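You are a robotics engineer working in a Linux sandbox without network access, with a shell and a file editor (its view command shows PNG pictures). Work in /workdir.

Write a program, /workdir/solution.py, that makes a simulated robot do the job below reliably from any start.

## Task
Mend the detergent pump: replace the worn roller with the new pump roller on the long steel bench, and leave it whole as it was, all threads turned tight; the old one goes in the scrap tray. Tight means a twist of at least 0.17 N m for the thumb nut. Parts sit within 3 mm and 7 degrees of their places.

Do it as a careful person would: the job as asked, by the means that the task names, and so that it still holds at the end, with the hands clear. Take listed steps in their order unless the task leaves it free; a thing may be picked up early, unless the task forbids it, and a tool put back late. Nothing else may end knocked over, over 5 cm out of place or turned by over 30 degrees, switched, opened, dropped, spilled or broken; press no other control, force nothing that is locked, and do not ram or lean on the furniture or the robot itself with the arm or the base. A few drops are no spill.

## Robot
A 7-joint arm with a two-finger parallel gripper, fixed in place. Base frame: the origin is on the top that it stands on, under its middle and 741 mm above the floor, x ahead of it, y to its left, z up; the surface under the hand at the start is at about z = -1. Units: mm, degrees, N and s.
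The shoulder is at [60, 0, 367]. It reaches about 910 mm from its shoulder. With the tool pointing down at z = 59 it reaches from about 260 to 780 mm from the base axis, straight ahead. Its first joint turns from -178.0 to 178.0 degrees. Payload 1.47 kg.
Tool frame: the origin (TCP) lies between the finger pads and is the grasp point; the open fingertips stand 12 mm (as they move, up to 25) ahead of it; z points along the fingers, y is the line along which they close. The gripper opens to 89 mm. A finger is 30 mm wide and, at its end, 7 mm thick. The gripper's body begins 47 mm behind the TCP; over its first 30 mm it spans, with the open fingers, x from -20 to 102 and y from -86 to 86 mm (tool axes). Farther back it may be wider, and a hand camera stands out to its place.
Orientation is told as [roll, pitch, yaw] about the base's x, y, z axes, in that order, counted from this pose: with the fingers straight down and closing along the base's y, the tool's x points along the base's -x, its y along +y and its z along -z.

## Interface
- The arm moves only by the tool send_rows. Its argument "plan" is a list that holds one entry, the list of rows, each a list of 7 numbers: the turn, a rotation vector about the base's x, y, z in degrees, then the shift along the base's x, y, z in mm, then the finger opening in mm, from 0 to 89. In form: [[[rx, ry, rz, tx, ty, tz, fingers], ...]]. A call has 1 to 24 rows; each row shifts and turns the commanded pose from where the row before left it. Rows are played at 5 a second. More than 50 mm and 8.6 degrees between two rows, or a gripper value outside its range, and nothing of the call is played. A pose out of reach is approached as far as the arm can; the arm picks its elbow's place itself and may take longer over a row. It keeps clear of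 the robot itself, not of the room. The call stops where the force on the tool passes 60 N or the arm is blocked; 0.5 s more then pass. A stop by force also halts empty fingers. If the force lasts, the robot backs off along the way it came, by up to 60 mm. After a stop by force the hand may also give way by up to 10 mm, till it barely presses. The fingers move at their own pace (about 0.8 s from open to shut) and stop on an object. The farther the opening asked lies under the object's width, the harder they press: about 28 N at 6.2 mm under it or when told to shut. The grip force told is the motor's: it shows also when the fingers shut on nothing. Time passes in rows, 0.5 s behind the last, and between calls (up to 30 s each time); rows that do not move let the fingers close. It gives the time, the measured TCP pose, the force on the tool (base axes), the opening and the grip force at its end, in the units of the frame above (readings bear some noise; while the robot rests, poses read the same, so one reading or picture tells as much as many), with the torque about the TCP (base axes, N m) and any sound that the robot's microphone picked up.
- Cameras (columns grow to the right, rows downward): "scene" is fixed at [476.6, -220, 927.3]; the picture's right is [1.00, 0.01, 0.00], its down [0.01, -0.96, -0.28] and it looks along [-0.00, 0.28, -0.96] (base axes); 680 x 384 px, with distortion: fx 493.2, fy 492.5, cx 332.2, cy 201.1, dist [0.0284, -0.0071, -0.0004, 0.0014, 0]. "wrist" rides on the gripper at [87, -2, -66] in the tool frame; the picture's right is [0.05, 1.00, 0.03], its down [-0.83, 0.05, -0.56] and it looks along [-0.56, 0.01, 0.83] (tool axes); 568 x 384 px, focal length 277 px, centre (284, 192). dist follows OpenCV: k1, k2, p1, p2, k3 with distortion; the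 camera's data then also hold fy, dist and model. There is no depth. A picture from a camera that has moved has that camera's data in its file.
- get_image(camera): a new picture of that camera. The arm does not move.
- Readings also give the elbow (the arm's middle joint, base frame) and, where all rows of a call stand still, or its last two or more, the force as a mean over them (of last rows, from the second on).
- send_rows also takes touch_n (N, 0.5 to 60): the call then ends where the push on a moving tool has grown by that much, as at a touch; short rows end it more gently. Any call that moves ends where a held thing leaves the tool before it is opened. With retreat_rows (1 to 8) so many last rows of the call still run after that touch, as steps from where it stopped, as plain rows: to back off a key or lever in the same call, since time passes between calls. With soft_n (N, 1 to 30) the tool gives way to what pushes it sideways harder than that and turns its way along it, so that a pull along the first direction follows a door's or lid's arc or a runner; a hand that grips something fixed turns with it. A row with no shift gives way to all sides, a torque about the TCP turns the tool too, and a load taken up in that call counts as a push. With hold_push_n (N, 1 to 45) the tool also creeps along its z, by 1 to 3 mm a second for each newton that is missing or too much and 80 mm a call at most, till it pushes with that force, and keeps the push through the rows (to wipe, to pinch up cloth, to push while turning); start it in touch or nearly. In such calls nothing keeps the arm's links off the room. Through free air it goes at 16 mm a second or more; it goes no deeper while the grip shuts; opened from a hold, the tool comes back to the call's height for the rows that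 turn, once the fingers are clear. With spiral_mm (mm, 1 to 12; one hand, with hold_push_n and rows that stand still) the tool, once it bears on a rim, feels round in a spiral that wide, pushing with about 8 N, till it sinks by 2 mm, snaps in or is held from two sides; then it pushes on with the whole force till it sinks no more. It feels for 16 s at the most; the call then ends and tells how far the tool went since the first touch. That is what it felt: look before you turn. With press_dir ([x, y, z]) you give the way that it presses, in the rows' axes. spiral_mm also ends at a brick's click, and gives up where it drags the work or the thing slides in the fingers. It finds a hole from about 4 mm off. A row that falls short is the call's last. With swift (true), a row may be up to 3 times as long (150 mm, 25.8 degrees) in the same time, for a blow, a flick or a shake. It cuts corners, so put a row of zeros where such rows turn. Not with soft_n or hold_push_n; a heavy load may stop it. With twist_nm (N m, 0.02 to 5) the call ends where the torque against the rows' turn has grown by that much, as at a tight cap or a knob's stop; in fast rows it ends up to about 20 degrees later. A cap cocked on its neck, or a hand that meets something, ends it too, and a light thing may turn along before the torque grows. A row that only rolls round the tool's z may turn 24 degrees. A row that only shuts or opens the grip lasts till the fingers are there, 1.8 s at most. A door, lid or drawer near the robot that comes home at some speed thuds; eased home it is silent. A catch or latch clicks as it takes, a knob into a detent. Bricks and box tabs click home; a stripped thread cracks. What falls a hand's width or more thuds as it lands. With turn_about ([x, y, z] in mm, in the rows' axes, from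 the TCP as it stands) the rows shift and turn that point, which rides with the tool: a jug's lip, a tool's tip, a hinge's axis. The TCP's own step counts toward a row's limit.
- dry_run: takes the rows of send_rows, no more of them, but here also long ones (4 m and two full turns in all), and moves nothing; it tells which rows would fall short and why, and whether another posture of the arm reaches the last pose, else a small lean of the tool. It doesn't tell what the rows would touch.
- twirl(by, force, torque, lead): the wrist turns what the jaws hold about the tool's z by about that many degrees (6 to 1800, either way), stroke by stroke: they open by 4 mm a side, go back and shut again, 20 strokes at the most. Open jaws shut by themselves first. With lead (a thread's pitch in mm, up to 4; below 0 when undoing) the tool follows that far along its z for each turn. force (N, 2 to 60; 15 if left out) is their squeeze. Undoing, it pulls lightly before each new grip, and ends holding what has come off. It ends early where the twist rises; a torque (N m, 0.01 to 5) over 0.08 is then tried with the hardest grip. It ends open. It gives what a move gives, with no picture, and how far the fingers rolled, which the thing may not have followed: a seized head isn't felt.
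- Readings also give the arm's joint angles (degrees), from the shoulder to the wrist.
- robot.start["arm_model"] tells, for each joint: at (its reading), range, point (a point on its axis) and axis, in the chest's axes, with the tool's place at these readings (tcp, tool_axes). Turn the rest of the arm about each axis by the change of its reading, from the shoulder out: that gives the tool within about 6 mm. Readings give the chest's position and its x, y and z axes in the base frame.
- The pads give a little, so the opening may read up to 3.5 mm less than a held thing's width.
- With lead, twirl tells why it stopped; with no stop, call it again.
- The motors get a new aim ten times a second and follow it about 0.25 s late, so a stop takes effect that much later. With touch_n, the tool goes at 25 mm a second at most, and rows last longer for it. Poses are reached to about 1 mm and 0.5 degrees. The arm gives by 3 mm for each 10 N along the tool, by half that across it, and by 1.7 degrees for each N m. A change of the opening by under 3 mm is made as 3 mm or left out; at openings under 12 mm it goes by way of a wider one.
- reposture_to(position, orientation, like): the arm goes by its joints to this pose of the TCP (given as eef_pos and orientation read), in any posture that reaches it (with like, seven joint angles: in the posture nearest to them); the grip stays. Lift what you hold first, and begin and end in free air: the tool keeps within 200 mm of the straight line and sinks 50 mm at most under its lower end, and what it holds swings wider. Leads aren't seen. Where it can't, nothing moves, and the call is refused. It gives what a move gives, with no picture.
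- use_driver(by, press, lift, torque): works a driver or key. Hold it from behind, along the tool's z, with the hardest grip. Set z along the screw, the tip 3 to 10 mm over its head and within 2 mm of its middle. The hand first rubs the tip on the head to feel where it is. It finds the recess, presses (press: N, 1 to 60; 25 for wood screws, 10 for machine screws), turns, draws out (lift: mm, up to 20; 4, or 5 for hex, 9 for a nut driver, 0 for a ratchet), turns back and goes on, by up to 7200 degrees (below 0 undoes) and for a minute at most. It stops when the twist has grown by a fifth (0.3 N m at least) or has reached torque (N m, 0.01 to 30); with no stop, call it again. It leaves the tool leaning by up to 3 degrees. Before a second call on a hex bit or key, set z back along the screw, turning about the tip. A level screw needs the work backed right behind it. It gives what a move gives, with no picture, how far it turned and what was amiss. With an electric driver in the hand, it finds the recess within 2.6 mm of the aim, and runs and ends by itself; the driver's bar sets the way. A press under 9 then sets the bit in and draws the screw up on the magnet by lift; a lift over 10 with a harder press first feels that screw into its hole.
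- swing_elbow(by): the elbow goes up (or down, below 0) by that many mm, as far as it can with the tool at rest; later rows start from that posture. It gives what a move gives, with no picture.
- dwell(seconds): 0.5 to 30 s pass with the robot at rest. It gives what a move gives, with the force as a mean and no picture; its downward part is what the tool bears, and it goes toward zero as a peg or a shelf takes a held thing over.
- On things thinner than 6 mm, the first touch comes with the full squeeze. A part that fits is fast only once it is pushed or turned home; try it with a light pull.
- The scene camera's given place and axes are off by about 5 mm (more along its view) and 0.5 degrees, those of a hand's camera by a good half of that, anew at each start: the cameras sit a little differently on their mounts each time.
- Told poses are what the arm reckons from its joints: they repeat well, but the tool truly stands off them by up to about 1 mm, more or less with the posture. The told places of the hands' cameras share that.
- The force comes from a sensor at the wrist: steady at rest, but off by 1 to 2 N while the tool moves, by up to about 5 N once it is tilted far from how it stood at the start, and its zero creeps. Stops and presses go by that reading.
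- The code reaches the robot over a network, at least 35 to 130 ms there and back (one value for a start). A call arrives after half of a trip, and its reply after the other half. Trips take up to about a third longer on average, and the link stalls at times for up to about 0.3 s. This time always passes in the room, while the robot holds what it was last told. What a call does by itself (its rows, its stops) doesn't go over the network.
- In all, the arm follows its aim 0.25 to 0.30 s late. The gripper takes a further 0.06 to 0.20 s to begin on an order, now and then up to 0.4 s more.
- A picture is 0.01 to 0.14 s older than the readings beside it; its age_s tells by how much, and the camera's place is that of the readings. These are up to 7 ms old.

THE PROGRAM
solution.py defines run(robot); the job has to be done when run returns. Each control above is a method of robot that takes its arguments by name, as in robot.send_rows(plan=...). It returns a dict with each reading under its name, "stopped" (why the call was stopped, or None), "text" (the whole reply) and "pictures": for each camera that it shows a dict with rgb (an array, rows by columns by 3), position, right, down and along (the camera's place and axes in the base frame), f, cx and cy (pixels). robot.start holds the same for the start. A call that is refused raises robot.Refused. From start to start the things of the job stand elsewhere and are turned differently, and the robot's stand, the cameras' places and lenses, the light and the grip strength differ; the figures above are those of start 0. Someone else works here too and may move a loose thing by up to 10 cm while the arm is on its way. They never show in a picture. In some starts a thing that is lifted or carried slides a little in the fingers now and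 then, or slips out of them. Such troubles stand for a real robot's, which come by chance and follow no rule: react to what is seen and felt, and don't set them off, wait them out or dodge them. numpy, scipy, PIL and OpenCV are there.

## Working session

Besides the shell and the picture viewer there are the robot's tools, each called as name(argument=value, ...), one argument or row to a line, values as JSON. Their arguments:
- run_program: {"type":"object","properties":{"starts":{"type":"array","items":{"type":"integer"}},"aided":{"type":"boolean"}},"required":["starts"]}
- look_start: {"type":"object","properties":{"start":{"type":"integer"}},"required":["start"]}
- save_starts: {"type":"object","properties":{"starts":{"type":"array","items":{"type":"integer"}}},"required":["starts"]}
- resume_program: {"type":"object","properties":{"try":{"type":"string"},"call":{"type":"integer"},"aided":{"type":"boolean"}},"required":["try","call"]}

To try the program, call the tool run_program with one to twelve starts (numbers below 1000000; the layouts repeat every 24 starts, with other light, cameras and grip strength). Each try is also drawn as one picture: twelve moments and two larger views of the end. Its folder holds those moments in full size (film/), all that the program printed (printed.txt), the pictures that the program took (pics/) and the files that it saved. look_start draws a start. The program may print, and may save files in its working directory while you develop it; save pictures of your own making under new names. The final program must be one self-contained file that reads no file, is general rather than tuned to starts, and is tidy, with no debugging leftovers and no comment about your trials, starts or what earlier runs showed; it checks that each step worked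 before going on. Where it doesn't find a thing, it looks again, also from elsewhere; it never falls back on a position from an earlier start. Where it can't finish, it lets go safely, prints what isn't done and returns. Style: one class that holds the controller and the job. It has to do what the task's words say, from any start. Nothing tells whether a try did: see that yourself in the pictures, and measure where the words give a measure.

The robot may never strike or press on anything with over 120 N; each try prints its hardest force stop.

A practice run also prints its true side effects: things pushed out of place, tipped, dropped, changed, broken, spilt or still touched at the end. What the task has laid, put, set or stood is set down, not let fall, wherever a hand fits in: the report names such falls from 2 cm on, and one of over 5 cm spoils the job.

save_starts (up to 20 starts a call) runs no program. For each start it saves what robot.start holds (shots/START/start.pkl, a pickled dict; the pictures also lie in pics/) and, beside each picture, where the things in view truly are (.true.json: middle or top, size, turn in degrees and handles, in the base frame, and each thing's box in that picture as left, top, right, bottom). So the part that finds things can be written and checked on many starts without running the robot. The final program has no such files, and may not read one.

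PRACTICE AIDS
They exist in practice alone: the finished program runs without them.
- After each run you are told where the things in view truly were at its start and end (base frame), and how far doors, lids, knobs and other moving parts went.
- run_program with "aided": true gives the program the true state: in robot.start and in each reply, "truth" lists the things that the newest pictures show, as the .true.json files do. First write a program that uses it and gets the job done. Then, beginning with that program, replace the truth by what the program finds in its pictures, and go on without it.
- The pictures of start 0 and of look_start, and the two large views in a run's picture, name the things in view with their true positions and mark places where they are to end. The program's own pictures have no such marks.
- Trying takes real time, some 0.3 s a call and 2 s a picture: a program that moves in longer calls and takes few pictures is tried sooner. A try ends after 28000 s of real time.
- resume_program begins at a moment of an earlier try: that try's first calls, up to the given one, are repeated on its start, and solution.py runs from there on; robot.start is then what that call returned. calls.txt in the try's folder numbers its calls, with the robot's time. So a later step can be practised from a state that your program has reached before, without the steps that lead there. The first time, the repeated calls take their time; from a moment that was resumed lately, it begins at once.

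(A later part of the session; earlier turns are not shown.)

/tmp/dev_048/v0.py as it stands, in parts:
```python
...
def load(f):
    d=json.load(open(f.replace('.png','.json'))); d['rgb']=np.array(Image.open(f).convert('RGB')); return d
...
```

run_program(
  starts=[120001,120006,120008,120009,120011,120012,120015,120016,120019,120020,120022,120023],
)

```text
start 120001: the program ran to its end; ended at 827 s after 538 calls; force stops 0; side effects: none; picture: runs/058_start120001/film.png
truly, at the start (base frame, mm): pump roller middle [451.0, 343.0, 52.0], turned 28.0 degrees; pump roller middle [485.0, 362.0, 52.0], turned 28.0 degrees; pump roller middle [640.0, 342.0, 7.0], turned 160.0 degrees; roller retainer middle [460.0, 368.0, 71.0], turned 28.0 degrees; pump cover middle [463.0, 362.0, 70.0], turned 28.0 degrees; thumb nut middle [412.0, 335.0, 97.0], turned -47.0 degrees; thumb nut middle [514.0, 390.0, 96.0], turned 28.0 degrees; worn roller middle [452.0, 382.0, 52.0], turned 28.0 degrees; scrap tray top [607.0, 445.0, 0.0], turned 23.0 degrees; pivot pin middle [204.0, 429.0, 2.0], turned -75.0 degrees; draw lever middle [159.0, 397.0, 28.0], turned 13.0 degrees; dish soap bottle middle [287.0, 208.0, 126.0], turned -95.0 degrees; leaflet middle [426.0, 571.0, 129.0], turned 13.0 degrees; draw lever middle [142.0, 460.0, 28.0], turned 10.0 degrees; draw lever middle [175.0, 333.0, 28.0], turned -2.0 degrees; ice cream tap middle [15.0, 355.0, 69.0], turned 13.0 degrees
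truly, at the end (base frame, mm): pump roller middle [451.0, 343.0, 52.0], turned 28.0 degrees; pump roller middle [485.0, 361.0, 52.0], turned 28.0 degrees; pump roller middle [452.0, 381.0, 52.0], turned 169.0 degrees; roller retainer middle [460.0, 367.0, 71.0], turned 28.0 degrees; pump cover middle [462.0, 361.0, 70.0], turned 28.0 degrees; thumb nut middle [411.0, 335.0, 96.0], turned 51.0 degrees; thumb nut middle [514.0, 389.0, 96.0], turned -23.0 degrees; worn roller middle [608.0, 445.0, 11.0], turned 39.0 degrees; scrap tray top [607.0, 446.0, 0.0], turned 23.0 degrees; detergent pump middle [467.0, 353.0, 45.0], turned 28.0 degrees; leaflet middle [426.0, 571.0, 129.0], turned 13.0 degrees; scrap tray middle [607.0, 446.0, 10.0], turned 23.0 degrees; carbon cartridge middle [477.0, 110.0, 109.0], turned 97.0 degrees; dish soap bottle middle [287.0, 208.0, 126.0], turned -95.0 degrees; pizza box left back ear middle [735.0, 406.0, -2.0], turned to 0.0 degrees (shut 90.0, open 0.0); pizza box left lid wing middle [719.0, 512.0, -2.0], turned to 0.0 degrees (shut 90.0, open 0.0)
truly, parts that move: pizza box left back ear turns from 90 (shut) to 0 (open) degrees: 0 at the start, 0 to 0 on the way, 0 at the end; pizza box left side turns from 90 (shut) to 0 (open) degrees: 0 at the start, 0 to 0 on the way, 0 at the end; pizza box left front ear turns from 90 (shut) to 0 (open) degrees: 0 at the start, 0 to 0 on the way, 0 at the end; pizza box left lid wing turns from 90 (shut) to 0 (open) degrees: 0 at the start, 0 to 0 on the way, 0 at the end; pizza box lid turns from 90 (shut) to 0 (open) degrees: 0 at the start, 0 to 0 on the way, 0 at the end; pizza box back wall turns from 90 (shut) to 0 (open) degrees: -0 at the start, -0 to -0 on the way, -0 at the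 end; pizza box front wall turns from 90 (shut) to 0 (open) degrees: -0 at the start, -0 to -0 on the way, -0 at the end

start 120006: the program ran to its end; ended at 724 s after 471 calls; force stops 0; side effects: none; picture: runs/058_start120006/film.png
truly, at the start (base frame, mm): pump roller middle [291.0, -369.0, 52.0], turned -83.0 degrees; pump roller middle [384.0, -244.0, 5.0], turned 171.0 degrees; pump roller middle [328.0, -385.0, 52.0], turned -83.0 degrees; roller retainer middle [311.0, -387.0, 72.0], turned -83.0 degrees; pump cover middle [305.0, -387.0, 71.0], turned -83.0 degrees; thumb nut middle [297.0, -327.0, 99.0], turned 74.0 degrees; thumb nut middle [312.0, -448.0, 100.0], turned 32.0 degrees; worn roller middle [295.0, -409.0, 52.0], turned -83.0 degrees; scrap tray top [399.0, -537.0, -2.0], turned -79.0 degrees; draw lever middle [420.0, -72.0, 26.0], turned -89.0 degrees; leaflet middle [533.0, -351.0, 126.0], turned -79.0 degrees; draw lever middle [455.0, -29.0, 26.0], turned -125.0 degrees; draw lever middle [327.0, -95.0, 26.0], turned -87.0 degrees; pivot pin middle [369.0, -138.0, 1.0], turned -169.0 degrees; ice cream tap middle [343.0, 107.0, 59.0], turned -75.0 degrees; detergent pump middle [294.0, -389.0, 45.0], turned -83.0 degrees
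truly, at the end (base frame, mm): pump roller middle [290.0, -366.0, 52.0], turned -84.0 degrees; pump roller middle [294.0, -406.0, 52.0], turned -109.0 degrees; pump roller middle [326.0, -382.0, 52.0], turned -84.0 degrees; roller retainer middle [309.0, -384.0, 72.0], turned -84.0 degrees; pump cover middle [304.0, -385.0, 71.0], turned -84.0 degrees; thumb nut middle [297.0, -325.0, 98.0], turned -80.0 degrees; thumb nut middle [310.0, -445.0, 98.0], turned -17.0 degrees; worn roller middle [400.0, -538.0, 9.0], turned -58.0 degrees; scrap tray top [399.0, -537.0, -2.0], turned -79.0 degrees; detergent pump middle [293.0, -386.0, 45.0], turned -84.0 degrees; leaflet middle [533.0, -351.0, 126.0], turned -79.0 degrees; scrap tray middle [399.0, -537.0, 8.0], turned -79.0 degrees; pizza box left back ear middle [355.0, -652.0, -5.0], turned to 0.0 degrees (shut 90.0, open 0.0); pizza box left side middle [249.0, -672.0, -5.0], turned to 0.0 degrees (shut 90.0, open 0.0); pizza box left lid wing middle [461.0, -641.0, -5.0], turned to 0.0 degrees (shut 90.0, open 0.0); pivot pin middle [369.0, -138.0, 1.0], turned -169.0 degrees
truly, parts that move: pizza box left back ear turns from 90 (shut) to 0 (open) degrees: 0 at the start, 0 to 0 on the way, 0 at the end; pizza box left side turns from 90 (shut) to 0 (open) degrees: 0 at the start, 0 to 0 on the way, 0 at the end; pizza box left front ear turns from 90 (shut) to 0 (open) degrees: 0 at the start, 0 to 0 on the way, 0 at the end; pizza box left lid wing turns from 90 (shut) to 0 (open) degrees: 0 at the start, 0 to 0 on the way, 0 at the end; pizza box back wall turns from 90 (shut) to 0 (open) degrees: -0 at the start, -0 to -0 on the way, -0 at the end; pizza box lid turns from 90 (shut) to 0 (open) degrees: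 0 at the start, 0 to 0 on the way, 0 at the end

start 120008: the program ran to its end; ended at 790 s after 503 calls; force stops 0; side effects: none; picture: runs/058_start120008/film.png
truly, at the start (base frame, mm): pump roller middle [285.0, -291.0, 5.0], turned 54.0 degrees; pump roller middle [480.0, -339.0, 52.0], turned -61.0 degrees; pump roller middle [502.0, -304.0, 52.0], turned -61.0 degrees; roller retainer middle [486.0, -313.0, 73.0], turned -61.0 degrees; pump cover middle [481.0, -316.0, 72.0], turned -61.0 degrees; thumb nut middle [451.0, -262.0, 99.0], turned 178.0 degrees; thumb nut middle [510.0, -369.0, 99.0], turned -61.0 degrees; worn roller middle [461.0, -303.0, 52.0], turned -61.0 degrees; scrap tray top [632.0, -400.0, -3.0], turned 128.0 degrees; leaflet middle [682.0, -174.0, 126.0], turned -54.0 degrees; pivot pin middle [440.0, -57.0, 0.0], turned -144.0 degrees; detergent pump middle [471.0, -321.0, 45.0], turned -61.0 degrees; draw lever middle [357.0, -60.0, 25.0], turned -70.0 degrees; draw lever middle [419.0, 9.0, 25.0], turned -68.0 degrees; draw lever middle [468.0, 85.0, 25.0], turned -32.0 degrees; scrap tray middle [632.0, -400.0, 7.0], turned 128.0 degrees
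truly, at the end (base frame, mm): pump roller middle [460.0, -302.0, 52.0], turned 44.0 degrees; pump roller middle [480.0, -339.0, 52.0], turned -61.0 degrees; pump roller middle [501.0, -303.0, 52.0], turned -61.0 degrees; roller retainer middle [485.0, -312.0, 73.0], turned -61.0 degrees; pump cover middle [480.0, -315.0, 72.0], turned -61.0 degrees; thumb nut middle [451.0, -261.0, 99.0], turned -63.0 degrees; thumb nut middle [510.0, -368.0, 99.0], turned -37.0 degrees; worn roller middle [632.0, -401.0, 9.0], turned -46.0 degrees; scrap tray top [632.0, -400.0, -3.0], turned 128.0 degrees; detergent pump middle [471.0, -320.0, 45.0], turned -61.0 degrees; scrap tray middle [632.0, -400.0, 7.0], turned 128.0 degrees; leaflet middle [682.0, -174.0, 126.0], turned -54.0 degrees; pizza box left back ear middle [648.0, -528.0, -5.0], turned to 0.0 degrees (shut 90.0, open 0.0); pizza box left side middle [562.0, -591.0, -5.0], turned to 0.0 degrees (shut 90.0, open 0.0); pizza box left lid wing middle [739.0, -472.0, -5.0], turned to 0.0 degrees (shut 90.0, open 0.0); pizza box left front ear middle [474.0, -656.0, -5.0], turned to 0.0 degrees (shut 90.0, open 0.0)
truly, parts that move: pizza box left back ear turns from 90 (shut) to 0 (open) degrees: 0 at the start, 0 to 0 on the way, 0 at the end; pizza box left side turns from 90 (shut) to 0 (open) degrees: 0 at the start, 0 to 0 on the way, 0 at the end; pizza box left front ear turns from 90 (shut) to 0 (open) degrees: 0 at the start, 0 to 0 on the way, 0 at the end; pizza box left lid wing turns from 90 (shut) to 0 (open) degrees: 0 at the start, 0 to 0 on the way, 0 at the end; pizza box front wall turns from 90 (shut) to 0 (open) degrees: -0 at the start, -0 to -0 on the way, -0 at the end; pizza box lid turns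 from 90 (shut) to 0 (open) degrees: 0 at the start, 0 to 0 on the way, 0 at the end; pizza box back wall turns from 90 (shut) to 0 (open) degrees: -0 at the start, -0 to -0 on the way, -0 at the end

start 120009: the program ran to its end; ended at 867 s after 532 calls; force stops 0; side effects: none; picture: runs/058_start120009/film.png
truly, at the start (base frame, mm): pump roller middle [112.0, 618.0, 58.0], turned 56.0 degrees; pump roller middle [61.0, 716.0, 11.0], turned 156.0 degrees; pump roller middle [93.0, 655.0, 58.0], turned 56.0 degrees; roller retainer middle [108.0, 645.0, 79.0], turned 56.0 degrees; pump cover middle [113.0, 642.0, 78.0], turned 56.0 degrees; thumb nut middle [79.0, 590.0, 105.0], turned 56.0 degrees; thumb nut middle [147.0, 693.0, 107.0], turned 169.0 degrees; worn roller middle [135.0, 652.0, 58.0], turned 57.0 degrees; scrap tray top [234.0, 766.0, 3.0], turned 69.0 degrees; ice cream tap middle [-234.0, 319.0, 68.0], turned 79.0 degrees; draw lever middle [-40.0, 396.0, 31.0], turned 55.0 degrees; draw lever middle [-139.0, 468.0, 31.0], turned 68.0 degrees; draw lever middle [-213.0, 500.0, 31.0], turned 54.0 degrees; pivot pin middle [-90.0, 495.0, 5.0], turned -31.0 degrees; drip tray middle [-24.0, 242.0, 9.0], turned 102.0 degrees; leaflet middle [-421.0, 450.0, 131.0], turned 59.0 degrees
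truly, at the end (base frame, mm): pump roller middle [112.0, 616.0, 58.0], turned 56.0 degrees; pump roller middle [135.0, 651.0, 58.0], turned 66.0 degrees; pump roller middle [93.0, 653.0, 58.0], turned 56.0 degrees; roller retainer middle [108.0, 643.0, 79.0], turned 56.0 degrees; pump cover middle [113.0, 640.0, 78.0], turned 56.0 degrees; thumb nut middle [79.0, 588.0, 105.0], turned -48.0 degrees; thumb nut middle [148.0, 691.0, 105.0], turned -162.0 degrees; worn roller middle [239.0, 777.0, 15.0], turned 67.0 degrees; scrap tray top [234.0, 766.0, 3.0], turned 69.0 degrees; detergent pump middle [122.0, 634.0, 51.0], turned 56.0 degrees; leaflet middle [-69.0, 763.0, 131.0], turned 59.0 degrees; scrap tray middle [234.0, 766.0, 13.0], turned 69.0 degrees; pizza box left back ear middle [265.0, 868.0, 0.0], turned to 0.0 degrees (shut 90.0, open 0.0); pivot pin middle [-90.0, 495.0, 5.0], turned -31.0 degrees; pizza box left side middle [357.0, 812.0, 0.0], turned to 0.0 degrees (shut 90.0, open 0.0); pizza box left lid wing middle [178.0, 931.0, 0.0], turned to 0.0 degrees (shut 90.0, open 0.0)
truly, parts that move: pizza box left back ear turns from 90 (shut) to 0 (open) degrees: 0 at the start, 0 to 0 on the way, 0 at the end; pizza box left side turns from 90 (shut) to 0 (open) degrees: 0 at the start, 0 to 0 on the way, 0 at the end; pizza box left lid wing turns from 90 (shut) to 0 (open) degrees: 0 at the start, 0 to 0 on the way, 0 at the end; pizza box left front ear turns from 90 (shut) to 0 (open) degrees: 0 at the start, 0 to 0 on the way, 0 at the end; pizza box lid turns from 90 (shut) to 0 (open) degrees: 0 at the start, 0 to 0 on the way, 0 at the end; pizza box back wall turns from 90 (shut) to 0 (open) degrees: -0 at the start, -0 to -0 on the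 way, -0 at the end

start 120011: the program ran to its end; ended at 850 s after 525 calls; force stops 0; side effects: none; picture: runs/058_start120011/film.png
truly, at the start (base frame, mm): pump roller middle [259.0, 375.0, 50.0], turned 48.0 degrees; pump roller middle [351.0, 316.0, 5.0], turned -171.0 degrees; pump roller middle [247.0, 412.0, 50.0], turned 48.0 degrees; roller retainer middle [259.0, 401.0, 69.0], turned 48.0 degrees; pump cover middle [264.0, 397.0, 69.0], turned 48.0 degrees; thumb nut middle [224.0, 354.0, 96.0], turned -59.0 degrees; thumb nut middle [303.0, 441.0, 96.0], turned 88.0 degrees; worn roller middle [285.0, 404.0, 50.0], turned 48.0 degrees; scrap tray top [399.0, 496.0, -2.0], turned 45.0 degrees; leaflet middle [154.0, 606.0, 126.0], turned 34.0 degrees; draw lever middle [-67.0, 435.0, 26.0], turned 33.0 degrees; pivot pin middle [25.0, 365.0, 0.0], turned -60.0 degrees; draw lever middle [-39.0, 337.0, 26.0], turned 60.0 degrees; detergent pump middle [271.0, 390.0, 43.0], turned 48.0 degrees; draw lever middle [-18.0, 266.0, 26.0], turned 12.0 degrees; ice cream tap middle [-181.0, 285.0, 56.0], turned 37.0 degrees
truly, at the end (base frame, mm): pump roller middle [257.0, 373.0, 50.0], turned 48.0 degrees; pump roller middle [284.0, 401.0, 50.0], turned -88.0 degrees; pump roller middle [246.0, 410.0, 50.0], turned 46.0 degrees; roller retainer middle [258.0, 399.0, 69.0], turned 47.0 degrees; pump cover middle [262.0, 394.0, 69.0], turned 47.0 degrees; thumb nut middle [222.0, 352.0, 94.0], turned 102.0 degrees; thumb nut middle [302.0, 438.0, 94.0], turned 12.0 degrees; worn roller middle [400.0, 497.0, 9.0], turned 46.0 degrees; scrap tray top [399.0, 496.0, -2.0], turned 45.0 degrees; detergent pump middle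 [269.0, 388.0, 43.0], turned 47.0 degrees; leaflet middle [154.0, 606.0, 126.0], turned 34.0 degrees; scrap tray middle [399.0, 496.0, 8.0], turned 45.0 degrees; soda crystals tub middle [316.0, 160.0, 49.0], turned -98.0 degrees; tumbler middle [528.0, 300.0, 40.0], turned -15.0 degrees; pizza box left back ear middle [501.0, 563.0, -5.0], turned to 0.0 degrees (shut 90.0, open 0.0); pizza box left side middle [562.0, 474.0, -5.0], turned to 0.0 degrees (shut 90.0, open 0.0)
truly, parts that move: pizza box left side turns from 90 (shut) to 0 (open) degrees: 0 at the start, 0 to 0 on the way, 0 at the end; pizza box left front ear turns from 90 (shut) to 0 (open) degrees: 0 at the start, 0 to 0 on the way, 0 at the end; pizza box left back ear turns from 90 (shut) to 0 (open) degrees: 0 at the start, 0 to 0 on the way, 0 at the end; pizza box left lid wing turns from 90 (shut) to 0 (open) degrees: 0 at the start, 0 to 0 on the way, 0 at the end; pizza box back wall turns from 90 (shut) to 0 (open) degrees: -0 at the start, -0 to -0 on the way, -0 at the end

start 120012: the program ran to its end; ended at 808 s after 497 calls; force stops 0; side effects: none; picture: runs/058_start120012/film.png
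truly, at the start (base frame, mm): pump roller middle [491.0, 298.0, 50.0], turned 14.0 degrees; pump roller middle [479.0, 190.0, 3.0], turned -138.0 degrees; pump roller middle [503.0, 338.0, 50.0], turned 14.0 degrees; roller retainer middle [507.0, 320.0, 70.0], turned 14.0 degrees; pump cover middle [508.0, 315.0, 69.0], turned 14.0 degrees; thumb nut middle [449.0, 300.0, 97.0], turned 14.0 degrees; thumb nut middle [568.0, 329.0, 98.0], turned -134.0 degrees; worn roller middle [531.0, 308.0, 50.0], turned 14.0 degrees; scrap tray top [656.0, 350.0, -5.0], turned 15.0 degrees; detergent pump middle [511.0, 304.0, 43.0], turned 14.0 degrees; tumbler middle [635.0, 60.0, 37.0], turned -120.0 degrees; pivot pin middle [256.0, 373.0, -3.0], turned -82.0 degrees; draw lever middle [205.0, 311.0, 23.0], turned 18.0 degrees; scrap tray middle [656.0, 350.0, 5.0], turned 15.0 degrees; leaflet middle [478.0, 524.0, 124.0], turned 8.0 degrees
truly, at the end (base frame, mm): pump roller middle [491.0, 298.0, 50.0], turned 14.0 degrees; pump roller middle [531.0, 307.0, 50.0], turned -58.0 degrees; pump roller middle [502.0, 337.0, 50.0], turned 14.0 degrees; roller retainer middle [507.0, 320.0, 70.0], turned 14.0 degrees; pump cover middle [508.0, 314.0, 69.0], turned 13.0 degrees; thumb nut middle [449.0, 299.0, 97.0], turned 9.0 degrees; thumb nut middle [567.0, 329.0, 97.0], turned 83.0 degrees; worn roller middle [656.0, 350.0, 7.0], turned 45.0 degrees; scrap tray top [656.0, 350.0, -5.0], turned 15.0 degrees; detergent pump middle [511.0, 304.0, 43.0], turned 14.0 degrees; leaflet middle [478.0, 524.0, 124.0], turned 8.0 degrees; scrap tray middle [656.0, 350.0, 5.0], turned 15.0 degrees; pizza box left back ear middle [768.0, 329.0, -8.0], turned to 0.0 degrees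 (shut 90.0, open 0.0); pizza box left lid wing middle [763.0, 436.0, -8.0], turned to 0.0 degrees (shut 90.0, open 0.0); pizza box left side middle [782.0, 223.0, -8.0], turned to 0.0 degrees (shut 90.0, open 0.0); tumbler middle [635.0, 60.0, 37.0], turned -120.0 degrees
truly, parts that move: pizza box left back ear turns from 90 (shut) to 0 (open) degrees: 0 at the start, 0 to 0 on the way, 0 at the end; pizza box left side turns from 90 (shut) to 0 (open) degrees: 0 at the start, 0 to 0 on the way, 0 at the end; pizza box left front ear turns from 90 (shut) to 0 (open) degrees: 0 at the start, 0 to 0 on the way, 0 at the end; pizza box left lid wing turns from 90 (shut) to 0 (open) degrees: 0 at the start, 0 to 0 on the way, 0 at the end; pizza box back wall turns from 90 (shut) to 0 (open) degrees: -0 at the start, -0 to -0 on the way, -0 at the end; pizza box lid turns from 90 (shut) to 0 (open) degrees: 0 at the start, 0 to 0 on the way, 0 at the end

start 120015: the program ran to its end; ended at 878 s after 566 calls; force stops 0; side effects: none; picture: runs/058_start120015/film.png
truly, at the start (base frame, mm): pump roller middle [261.0, 471.0, 50.0], turned 29.0 degrees; pump roller middle [249.0, 357.0, 6.0], turned -150.0 degrees; pump roller middle [261.0, 510.0, 50.0], turned 29.0 degrees; roller retainer middle [269.0, 495.0, 69.0], turned 29.0 degrees; pump cover middle [272.0, 490.0, 68.0], turned 29.0 degrees; thumb nut middle [222.0, 462.0, 94.0], turned 29.0 degrees; thumb nut middle [322.0, 518.0, 94.0], turned -114.0 degrees; worn roller middle [294.0, 490.0, 50.0], turned 29.0 degrees; scrap tray top [366.0, 632.0, -1.0], turned -121.0 degrees; detergent pump middle [277.0, 481.0, 43.0], turned 29.0 degrees; sediment cartridge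 middle [462.0, 283.0, 108.0], turned 164.0 degrees; carbon cartridge middle [511.0, 391.0, 108.0], turned -37.0 degrees; leaflet middle [134.0, 665.0, 127.0], turned 42.0 degrees; tumbler middle [312.0, 199.0, 41.0], turned -104.0 degrees; scrap tray middle [366.0, 632.0, 9.0], turned -121.0 degrees
truly, at the end (base frame, mm): pump roller middle [261.0, 469.0, 50.0], turned 29.0 degrees; pump roller middle [294.0, 489.0, 50.0], turned -79.0 degrees; pump roller middle [261.0, 508.0, 50.0], turned 29.0 degrees; roller retainer middle [269.0, 493.0, 69.0], turned 29.0 degrees; pump cover middle [272.0, 489.0, 68.0], turned 29.0 degrees; thumb nut middle [222.0, 461.0, 94.0], turned -119.0 degrees; thumb nut middle [322.0, 517.0, 94.0], turned 113.0 degrees; worn roller middle [366.0, 633.0, 10.0], turned 64.0 degrees; scrap tray top [366.0, 633.0, -1.0], turned -121.0 degrees; detergent pump middle [277.0, 480.0, 43.0], turned 29.0 degrees; carbon cartridge middle [511.0, 391.0, 108.0], turned -37.0 degrees; leaflet middle [134.0, 665.0, 127.0], turned 42.0 degrees; scrap tray middle [366.0, 633.0, 9.0], turned -121.0 degrees; sediment cartridge middle [462.0, 283.0, 108.0], turned 164.0 degrees; pizza box left back ear middle [484.0, 666.0, -4.0], turned to 0.0 degrees (shut 90.0, open 0.0); pizza box left side middle [555.0, 585.0, -4.0], turned to 0.0 degrees (shut 90.0, open 0.0)
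truly, parts that move: pizza box left back ear turns from 90 (shut) to 0 (open) degrees: 0 at the start, 0 to 0 on the way, 0 at the end; pizza box left side turns from 90 (shut) to 0 (open) degrees: 0 at the start, 0 to 0 on the way, 0 at the end; pizza box left front ear turns from 90 (shut) to 0 (open) degrees: 0 at the start, 0 to 0 on the way, 0 at the end; pizza box left lid wing turns from 90 (shut) to 0 (open) degrees: 0 at the start, 0 to 0 on the way, 0 at the end; pizza box lid turns from 90 (shut) to 0 (open) degrees: 0 at the start, 0 to 0 on the way, 0 at the end; pizza box back wall turns from 90 (shut) to 0 (open) degrees: -0 at the start, -0 to -0 on the way, -0 at the end

start 120016: the program ran to its end; ended at 806 s after 514 calls; force stops 0; side effects: none; picture: runs/058_start120016/film.png
truly, at the start (base frame, mm): pump roller middle [283.0, 358.0, 8.0], turned -64.0 degrees; pump roller middle [416.0, 296.0, 55.0], turned 4.0 degrees; pump roller middle [393.0, 330.0, 55.0], turned 4.0 degrees; roller retainer middle [394.0, 313.0, 76.0], turned 4.0 degrees; pump cover middle [395.0, 307.0, 75.0], turned 4.0 degrees; thumb nut middle [333.0, 302.0, 104.0], turned -132.0 degrees; thumb nut middle [456.0, 311.0, 102.0], turned 4.0 degrees; worn roller middle [375.0, 293.0, 55.0], turned 4.0 degrees; scrap tray top [560.0, 251.0, 0.0], turned 90.0 degrees; detergent pump middle [395.0, 296.0, 48.0], turned 4.0 degrees; scrap tray middle [560.0, 251.0, 10.0], turned 90.0 degrees
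truly, at the end (base frame, mm): pump roller middle [375.0, 290.0, 55.0], turned -83.0 degrees; pump roller middle [416.0, 293.0, 55.0], turned 4.0 degrees; pump roller middle [393.0, 327.0, 55.0], turned 6.0 degrees; roller retainer middle [394.0, 309.0, 76.0], turned 4.0 degrees; pump cover middle [395.0, 303.0, 75.0], turned 4.0 degrees; thumb nut middle [333.0, 299.0, 102.0], turned -139.0 degrees; thumb nut middle [456.0, 308.0, 102.0], turned 72.0 degrees; worn roller middle [559.0, 252.0, 12.0], turned 56.0 degrees; scrap tray top [560.0, 251.0, 0.0], turned 90.0 degrees; detergent pump middle [395.0, 293.0, 48.0], turned 4.0 degrees; leaflet middle [370.0, 507.0, 128.0], turned 9.0 degrees; scrap tray middle [560.0, 251.0, 10.0], turned 90.0 degrees; pizza box left back ear middle [664.0, 317.0, -3.0], turned to 0.0 degrees (shut 90.0, open 0.0); pizza box left lid wing middle [657.0, 423.0, -3.0], turned to 0.0 degrees (shut 90.0, open 0.0); pizza box left side middle [679.0, 210.0, -3.0], turned to 0.0 degrees (shut 90.0, open 0.0); pivot pin middle [151.0, 352.0, 2.0], turned -81.0 degrees
truly, parts that move: pizza box left back ear turns from 90 (shut) to 0 (open) degrees: 0 at the start, 0 to 0 on the way, 0 at the end; pizza box left lid wing turns from 90 (shut) to 0 (open) degrees: 0 at the start, 0 to 0 on the way, 0 at the end; pizza box left side turns from 90 (shut) to 0 (open) degrees: 0 at the start, 0 to 0 on the way, 0 at the end; pizza box left front ear turns from 90 (shut) to 0 (open) degrees: 0 at the start, 0 to 0 on the way, 0 at the end; pizza box lid turns from 90 (shut) to 0 (open) degrees: 0 at the start, 0 to 0 on the way, 0 at the end; pizza box front wall turns from 90 (shut) to 0 (open) degrees: -0 at the start, -0 to -0 on the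 way, -0 at the end; pizza box back wall turns from 90 (shut) to 0 (open) degrees: -0 at the start, -0 to -0 on the way, -0 at the end

start 120019: the program ran to its end; ended at 896 s after 555 calls; force stops 0; side effects: none; picture: runs/058_start120019/film.png
truly, at the start (base frame, mm): pump roller middle [342.0, 436.0, 5.0], turned -164.0 degrees; pump roller middle [295.0, 562.0, 52.0], turned 52.0 degrees; pump roller middle [255.0, 568.0, 52.0], turned 52.0 degrees; roller retainer middle [269.0, 557.0, 72.0], turned 52.0 degrees; pump cover middle [273.0, 554.0, 71.0], turned 52.0 degrees; thumb nut middle [236.0, 506.0, 99.0], turned -62.0 degrees; thumb nut middle [311.0, 601.0, 99.0], turned -123.0 degrees; worn roller middle [270.0, 530.0, 52.0], turned 52.0 degrees; scrap tray top [369.0, 684.0, -3.0], turned -67.0 degrees; draw lever middle [-27.0, 446.0, 25.0], turned 45.0 degrees; draw lever middle [-68.0, 518.0, 25.0], turned 16.0 degrees; draw lever middle [35.0, 383.0, 25.0], turned 60.0 degrees; pivot pin middle [42.0, 465.0, 0.0], turned -50.0 degrees; ice cream tap middle [-154.0, 330.0, 63.0], turned 45.0 degrees; leaflet middle [147.0, 712.0, 126.0], turned 40.0 degrees; leaflet middle [-298.0, 482.0, 126.0], turned 47.0 degrees
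truly, at the end (base frame, mm): pump roller middle [271.0, 530.0, 52.0], turned -164.0 degrees; pump roller middle [296.0, 561.0, 52.0], turned 51.0 degrees; pump roller middle [256.0, 568.0, 52.0], turned 51.0 degrees; roller retainer middle [274.0, 547.0, 72.0], turned 171.0 degrees; pump cover middle [275.0, 553.0, 71.0], turned 51.0 degrees; thumb nut middle [237.0, 506.0, 98.0], turned 57.0 degrees; thumb nut middle [313.0, 600.0, 98.0], turned 118.0 degrees; worn roller middle [368.0, 683.0, 9.0], turned 94.0 degrees; scrap tray top [369.0, 685.0, -3.0], turned -67.0 degrees; detergent pump middle [283.0, 546.0, 44.0], turned 51.0 degrees; leaflet middle [147.0, 712.0, 126.0], turned 40.0 degrees; scrap tray middle [369.0, 685.0, 7.0], turned -67.0 degrees; sanitiser bottle middle [509.0, 421.0, 128.0], turned 78.0 degrees; pizza box left back ear middle [497.0, 705.0, -5.0], turned to 0.0 degrees (shut 90.0, open 0.0); pizza box left lid wing middle [435.0, 792.0, -5.0], turned to 0.0 degrees (shut 90.0, open 0.0); pizza box left side middle [567.0, 623.0, -5.0], turned to 0.0 degrees (shut 90.0, open 0.0)
truly, parts that move: pizza box left back ear turns from 90 (shut) to 0 (open) degrees: 0 at the start, 0 to 0 on the way, 0 at the end; pizza box left lid wing turns from 90 (shut) to 0 (open) degrees: 0 at the start, 0 to 0 on the way, 0 at the end; pizza box left side turns from 90 (shut) to 0 (open) degrees: 0 at the start, 0 to 0 on the way, 0 at the end; pizza box left front ear turns from 90 (shut) to 0 (open) degrees: 0 at the start, 0 to 0 on the way, 0 at the end

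start 120020: the program ran to its end; ended at 738 s after 473 calls; force stops 0; side effects: none; picture: runs/058_start120020/film.png
truly, at the start (base frame, mm): pump roller middle [242.0, 221.0, 51.0], turned 14.0 degrees; pump roller middle [412.0, 357.0, 6.0], turned 123.0 degrees; pump roller middle [253.0, 258.0, 51.0], turned 15.0 degrees; roller retainer middle [257.0, 242.0, 70.0], turned 15.0 degrees; pump cover middle [258.0, 237.0, 69.0], turned 15.0 degrees; thumb nut middle [202.0, 222.0, 96.0], turned 162.0 degrees; thumb nut middle [314.0, 251.0, 95.0], turned 15.0 degrees; worn roller middle [280.0, 231.0, 51.0], turned 15.0 degrees; scrap tray top [426.0, 187.0, -1.0], turned 28.0 degrees; leaflet middle [235.0, 475.0, 127.0], turned 11.0 degrees; detergent pump middle [261.0, 227.0, 44.0], turned 15.0 degrees; scrap tray middle [426.0, 187.0, 9.0], turned 28.0 degrees; pizza box left lid wing middle [525.0, 404.0, -4.0], turned to 0.0 degrees (shut 90.0, open 0.0); pizza box left back ear middle [537.0, 297.0, -4.0], turned to 0.0 degrees (shut 90.0, open 0.0); pivot pin middle [48.0, 289.0, 2.0], turned -44.0 degrees; pizza box left side middle [557.0, 192.0, -4.0], turned to 0.0 degrees (shut 90.0, open 0.0)
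truly, at the end (base frame, mm): pump roller middle [241.0, 220.0, 51.0], turned 15.0 degrees; pump roller middle [279.0, 230.0, 51.0], turned 173.0 degrees; pump roller middle [251.0, 257.0, 51.0], turned 15.0 degrees; roller retainer middle [256.0, 242.0, 70.0], turned 15.0 degrees; pump cover middle [257.0, 236.0, 69.0], turned 15.0 degrees; thumb nut middle [201.0, 221.0, 95.0], turned -58.0 degrees; thumb nut middle [313.0, 251.0, 95.0], turned -54.0 degrees; worn roller middle [426.0, 187.0, 10.0], turned 27.0 degrees; scrap tray top [426.0, 187.0, -1.0], turned 28.0 degrees; detergent pump middle [260.0, 226.0, 44.0], turned 15.0 degrees; leaflet middle [235.0, 475.0, 127.0], turned 11.0 degrees; scrap tray middle [426.0, 187.0, 9.0], turned 28.0 degrees; carbon cartridge middle [483.0, 26.0, 108.0], turned 118.0 degrees; pivot pin middle [48.0, 289.0, 2.0], turned -44.0 degrees; tumbler middle [307.0, -17.0, 41.0], turned -98.0 degrees; pizza box left back ear middle [537.0, 297.0, -4.0], turned to 0.0 degrees (shut 90.0, open 0.0)
truly, parts that move: pizza box left lid wing turns from 90 (shut) to 0 (open) degrees: 0 at the start, 0 to 0 on the way, 0 at the end; pizza box left back ear turns from 90 (shut) to 0 (open) degrees: 0 at the start, 0 to 0 on the way, 0 at the end; pizza box left side turns from 90 (shut) to 0 (open) degrees: 0 at the start, 0 to 0 on the way, 0 at the end; pizza box left front ear turns from 90 (shut) to 0 (open) degrees: 0 at the start, 0 to 0 on the way, 0 at the end; pizza box back wall turns from 90 (shut) to 0 (open) degrees: -0 at the start, -0 to -0 on the way, -0 at the end; pizza box lid turns from 90 (shut) to 0 (open) degrees: 0 at the start, 0 to 0 on the way, 0 at the end

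start 120022: the program ran to its end; ended at 793 s after 511 calls; force stops 0; side effects: none; picture: runs/058_start120022/film.png
truly, at the start (base frame, mm): pump roller middle [235.0, -510.0, 57.0], turned -82.0 degrees; pump roller middle [348.0, -666.0, 11.0], turned -32.0 degrees; pump roller middle [273.0, -525.0, 57.0], turned -82.0 degrees; roller retainer middle [256.0, -527.0, 77.0], turned -82.0 degrees; pump cover middle [250.0, -528.0, 76.0], turned -82.0 degrees; thumb nut middle [241.0, -469.0, 103.0], turned 121.0 degrees; thumb nut middle [258.0, -587.0, 102.0], turned -82.0 degrees; worn roller middle [241.0, -550.0, 57.0], turned -82.0 degrees; scrap tray top [260.0, -667.0, 3.0], turned -91.0 degrees; draw lever middle [420.0, -211.0, 31.0], turned -69.0 degrees; ice cream tap middle [342.0, -67.0, 62.0], turned -76.0 degrees; draw lever middle [332.0, -226.0, 31.0], turned -100.0 degrees; leaflet middle [557.0, -30.0, 132.0], turned -82.0 degrees; pivot pin middle [334.0, -268.0, 6.0], turned -174.0 degrees; draw lever middle [241.0, -198.0, 31.0], turned -82.0 degrees; leaflet middle [481.0, -493.0, 132.0], turned -84.0 degrees
truly, at the end (base frame, mm): pump roller middle [236.0, -510.0, 57.0], turned -82.0 degrees; pump roller middle [242.0, -550.0, 57.0], turned -32.0 degrees; pump roller middle [273.0, -525.0, 57.0], turned -82.0 degrees; roller retainer middle [256.0, -528.0, 77.0], turned -82.0 degrees; pump cover middle [250.0, -528.0, 76.0], turned -82.0 degrees; thumb nut middle [241.0, -469.0, 102.0], turned -166.0 degrees; thumb nut middle [259.0, -587.0, 102.0], turned -115.0 degrees; worn roller middle [260.0, -669.0, 15.0], turned -74.0 degrees; scrap tray top [260.0, -667.0, 3.0], turned -91.0 degrees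; detergent pump middle [239.0, -530.0, 50.0], turned -82.0 degrees; scrap tray middle [260.0, -667.0, 13.0], turned -91.0 degrees; leaflet middle [481.0, -493.0, 132.0], turned -84.0 degrees; pizza box left back ear middle [280.0, -779.0, 1.0], turned to 0.0 degrees (shut 90.0, open 0.0); pizza box left side middle [173.0, -791.0, 1.0], turned to 0.0 degrees (shut 90.0, open 0.0); pizza box left lid wing middle [387.0, -776.0, 1.0], turned to 0.0 degrees (shut 90.0, open 0.0); pizza box left front ear middle [65.0, -804.0, 1.0], turned to 0.0 degrees (shut 90.0, open 0.0)
truly, parts that move: pizza box left back ear turns from 90 (shut) to 0 (open) degrees: 0 at the start, 0 to 0 on the way, 0 at the end; pizza box left side turns from 90 (shut) to 0 (open) degrees: 0 at the start, 0 to 0 on the way, 0 at the end; pizza box left lid wing turns from 90 (shut) to 0 (open) degrees: 0 at the start, 0 to 0 on the way, 0 at the end; pizza box left front ear turns from 90 (shut) to 0 (open) degrees: 0 at the start, 0 to 0 on the way, 0 at the end; pizza box front wall turns from 90 (shut) to 0 (open) degrees: -0 at the start, -0 to -0 on the way, -0 at the end; pizza box back wall turns from 90 (shut) to 0 (open) degrees: -0 at the start, -0 to -0 on the way, -0 at the end; pizza box lid turns from 90 (shut) to 0 (open) degrees: 0 at the start, 0 to 0 on the way, 0 at the end

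start 120023: the program ran to its end; ended at 826 s after 507 calls; force stops 0; side effects: none; picture: runs/058_start120023/film.png
truly, at the start (base frame, mm): pump roller middle [531.0, 87.0, 51.0], turned -4.0 degrees; pump roller middle [572.0, 84.0, 51.0], turned -4.0 degrees; pump roller middle [582.0, -115.0, 4.0], turned -132.0 degrees; roller retainer middle [553.0, 103.0, 71.0], turned -4.0 degrees; pump cover middle [552.0, 97.0, 70.0], turned -4.0 degrees; thumb nut middle [492.0, 101.0, 97.0], turned -4.0 degrees; thumb nut middle [613.0, 93.0, 98.0], turned 160.0 degrees; worn roller middle [554.0, 120.0, 51.0], turned -4.0 degrees; scrap tray top [708.0, 40.0, -4.0], turned 64.0 degrees; pivot pin middle [357.0, 232.0, -1.0], turned -104.0 degrees; draw lever middle [293.0, 183.0, 24.0], turned -20.0 degrees; draw lever middle [314.0, 269.0, 24.0], turned -5.0 degrees; detergent pump middle [552.0, 86.0, 43.0], turned -4.0 degrees; leaflet middle [618.0, 292.0, 125.0], turned -14.0 degrees; draw lever middle [340.0, 337.0, 24.0], turned -38.0 degrees; ice cream tap middle [154.0, 286.0, 60.0], turned -14.0 degrees
truly, at the end (base frame, mm): pump roller middle [531.0, 85.0, 51.0], turned -4.0 degrees; pump roller middle [572.0, 82.0, 51.0], turned -4.0 degrees; pump roller middle [554.0, 119.0, 51.0], turned -154.0 degrees; roller retainer middle [552.0, 101.0, 71.0], turned -4.0 degrees; pump cover middle [552.0, 95.0, 70.0], turned -4.0 degrees; thumb nut middle [491.0, 100.0, 97.0], turned -100.0 degrees; thumb nut middle [612.0, 91.0, 97.0], turned -83.0 degrees; worn roller middle [708.0, 40.0, 8.0], turned 63.0 degrees; scrap tray top [708.0, 40.0, -4.0], turned 64.0 degrees; detergent pump middle [551.0, 85.0, 43.0],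 turned -4.0 degrees; leaflet middle [618.0, 292.0, 125.0], turned -14.0 degrees; scrap tray middle [708.0, 40.0, 6.0], turned 64.0 degrees; pizza box left back ear middle [818.0, 4.0, -6.0], turned to 0.0 degrees (shut 90.0, open 0.0); pizza box left lid wing middle [852.0, 106.0, -6.0], turned to 0.0 degrees (shut 90.0, open 0.0); pizza box left side middle [792.0, -100.0, -6.0], turned to 0.0 degrees (shut 90.0, open 0.0); pivot pin middle [357.0, 232.0, -1.0], turned -104.0 degrees
truly, parts that move: pizza box left back ear turns from 90 (shut) to 0 (open) degrees: 0 at the start, 0 to 0 on the way, 0 at the end; pizza box left side turns from 90 (shut) to 0 (open) degrees: 0 at the start, 0 to 0 on the way, 0 at the end; pizza box left front ear turns from 90 (shut) to 0 (open) degrees: 0 at the start, 0 to 0 on the way, 0 at the end; pizza box left lid wing turns from 90 (shut) to 0 (open) degrees: 0 at the start, 0 to 0 on the way, 0 at the end; pizza box back wall turns from 90 (shut) to 0 (open) degrees: -0 at the start, -0 to -0 on the way, -0 at the end; pizza box lid turns from 90 (shut) to 0 (open) degrees: 0 at the start, 0 to 0 on the way, 0 at the end; pizza box front wall turns from 90 (shut) to 0 (open) degrees: -0 at the start, -0 to -0 on the way, -0 at the end; pizza box wall top turns from 90 (shut) to 0 (open) degrees: 0 at the start, 0 to 0 on the way, 0 at the end
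```

```bash
cd /workdir; md5sum solution.py; wc -c runs/058_*/printed.txt; python3 - <<'EOF'
import glob,json,numpy as np
fs=sorted(glob.glob('/workdir/runs/058_start120019/pics/*wrist.json'),key=lambda f:int(f.split('/')[-1].split('_')[0]))
for f in fs[17:]:
    d=json.load(open(f)); r=d['right']; print(f.split('/')[-1][:3],np.round(d['position']).astype(int).tolist(),round(np.degrees(np.arctan2(r[1],r[0]))+90),end=' | ')
EOF
```

```text
9e651dff962f8ddf3605d9ef1d098997  solution.py
0 runs/058_start120001/printed.txt
0 runs/058_start120006/printed.txt
0 runs/058_start120008/printed.txt
0 runs/058_start120009/printed.txt
0 runs/058_start120011/printed.txt
0 runs/058_start120012/printed.txt
0 runs/058_start120015/printed.txt
0 runs/058_start120016/printed.txt
0 runs/058_start120019/printed.txt
0 runs/058_start120020/printed.txt
0 runs/058_start120022/printed.txt
0 runs/058_start120023/printed.txt
0 total
063 [358, 584, 214] 22 | 067 [309, 471, 213] -64 | 076 [371, 667, 211] 51 | 115 [222, 602, 196] 183 | 127 [465, 615, 398] 56 | 130 [372, 635, 398] 126 | 135 [297, 571, 210] 50 | 171 [146, 499, 196] 187 | 183 [336, 618, 205] 50 | 191 [335, 619, 180] 50 | 204 [335, 619, 196] 50 | 212 [334, 618, 158] 50 | 225 [312, 590, 207] 50 | 229 [331, 595, 196] 50 | 237 [331, 595, 139] 50 | 242 [435, 624, 261] -5 | 253 [437, 624, 261] -6 | 257 [403, 501, 119] 50 | 265 [403, 499, 91] 50 | 270 [331, 595, 211] 50 | 283 [331, 595, 196] 50 | 287 [398, 570, 114] 90 | 291 [433, 525, 399] 54 | 295 [348, 558, 399] 124 | 299 [386, 361, 114] -49 | 306 [386, 363, 88] -49 | 312 [354, 594, 208] 30 | 323 [335, 618, 196] 50 | 332 [414, 420, 164] 70 | 339 [413, 420, 138] 70 | 344 [321, 628, 267] 60 | 356 [335, 618, 205] 50 | 364 [330, 455, 114] 40 | 372 [329, 455, 89] 40 | 377 [298, 571, 222] 50 | 391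 [297, 571, 214] 50 | 459 [541, 632, 131] 41 | 479 [411, 460, 398] 52 | 482 [326, 495, 397] 122 | 486 [404, 500, 114] 70 | 508 [426, 484, 399] 52 | 512 [342, 518, 399] 122 | 516 [418, 340, 114] -60 | 523 [418, 341, 88] -60 | 528 [373, 665, 221] 50 | 542 [371, 666, 214] 50 | 
```

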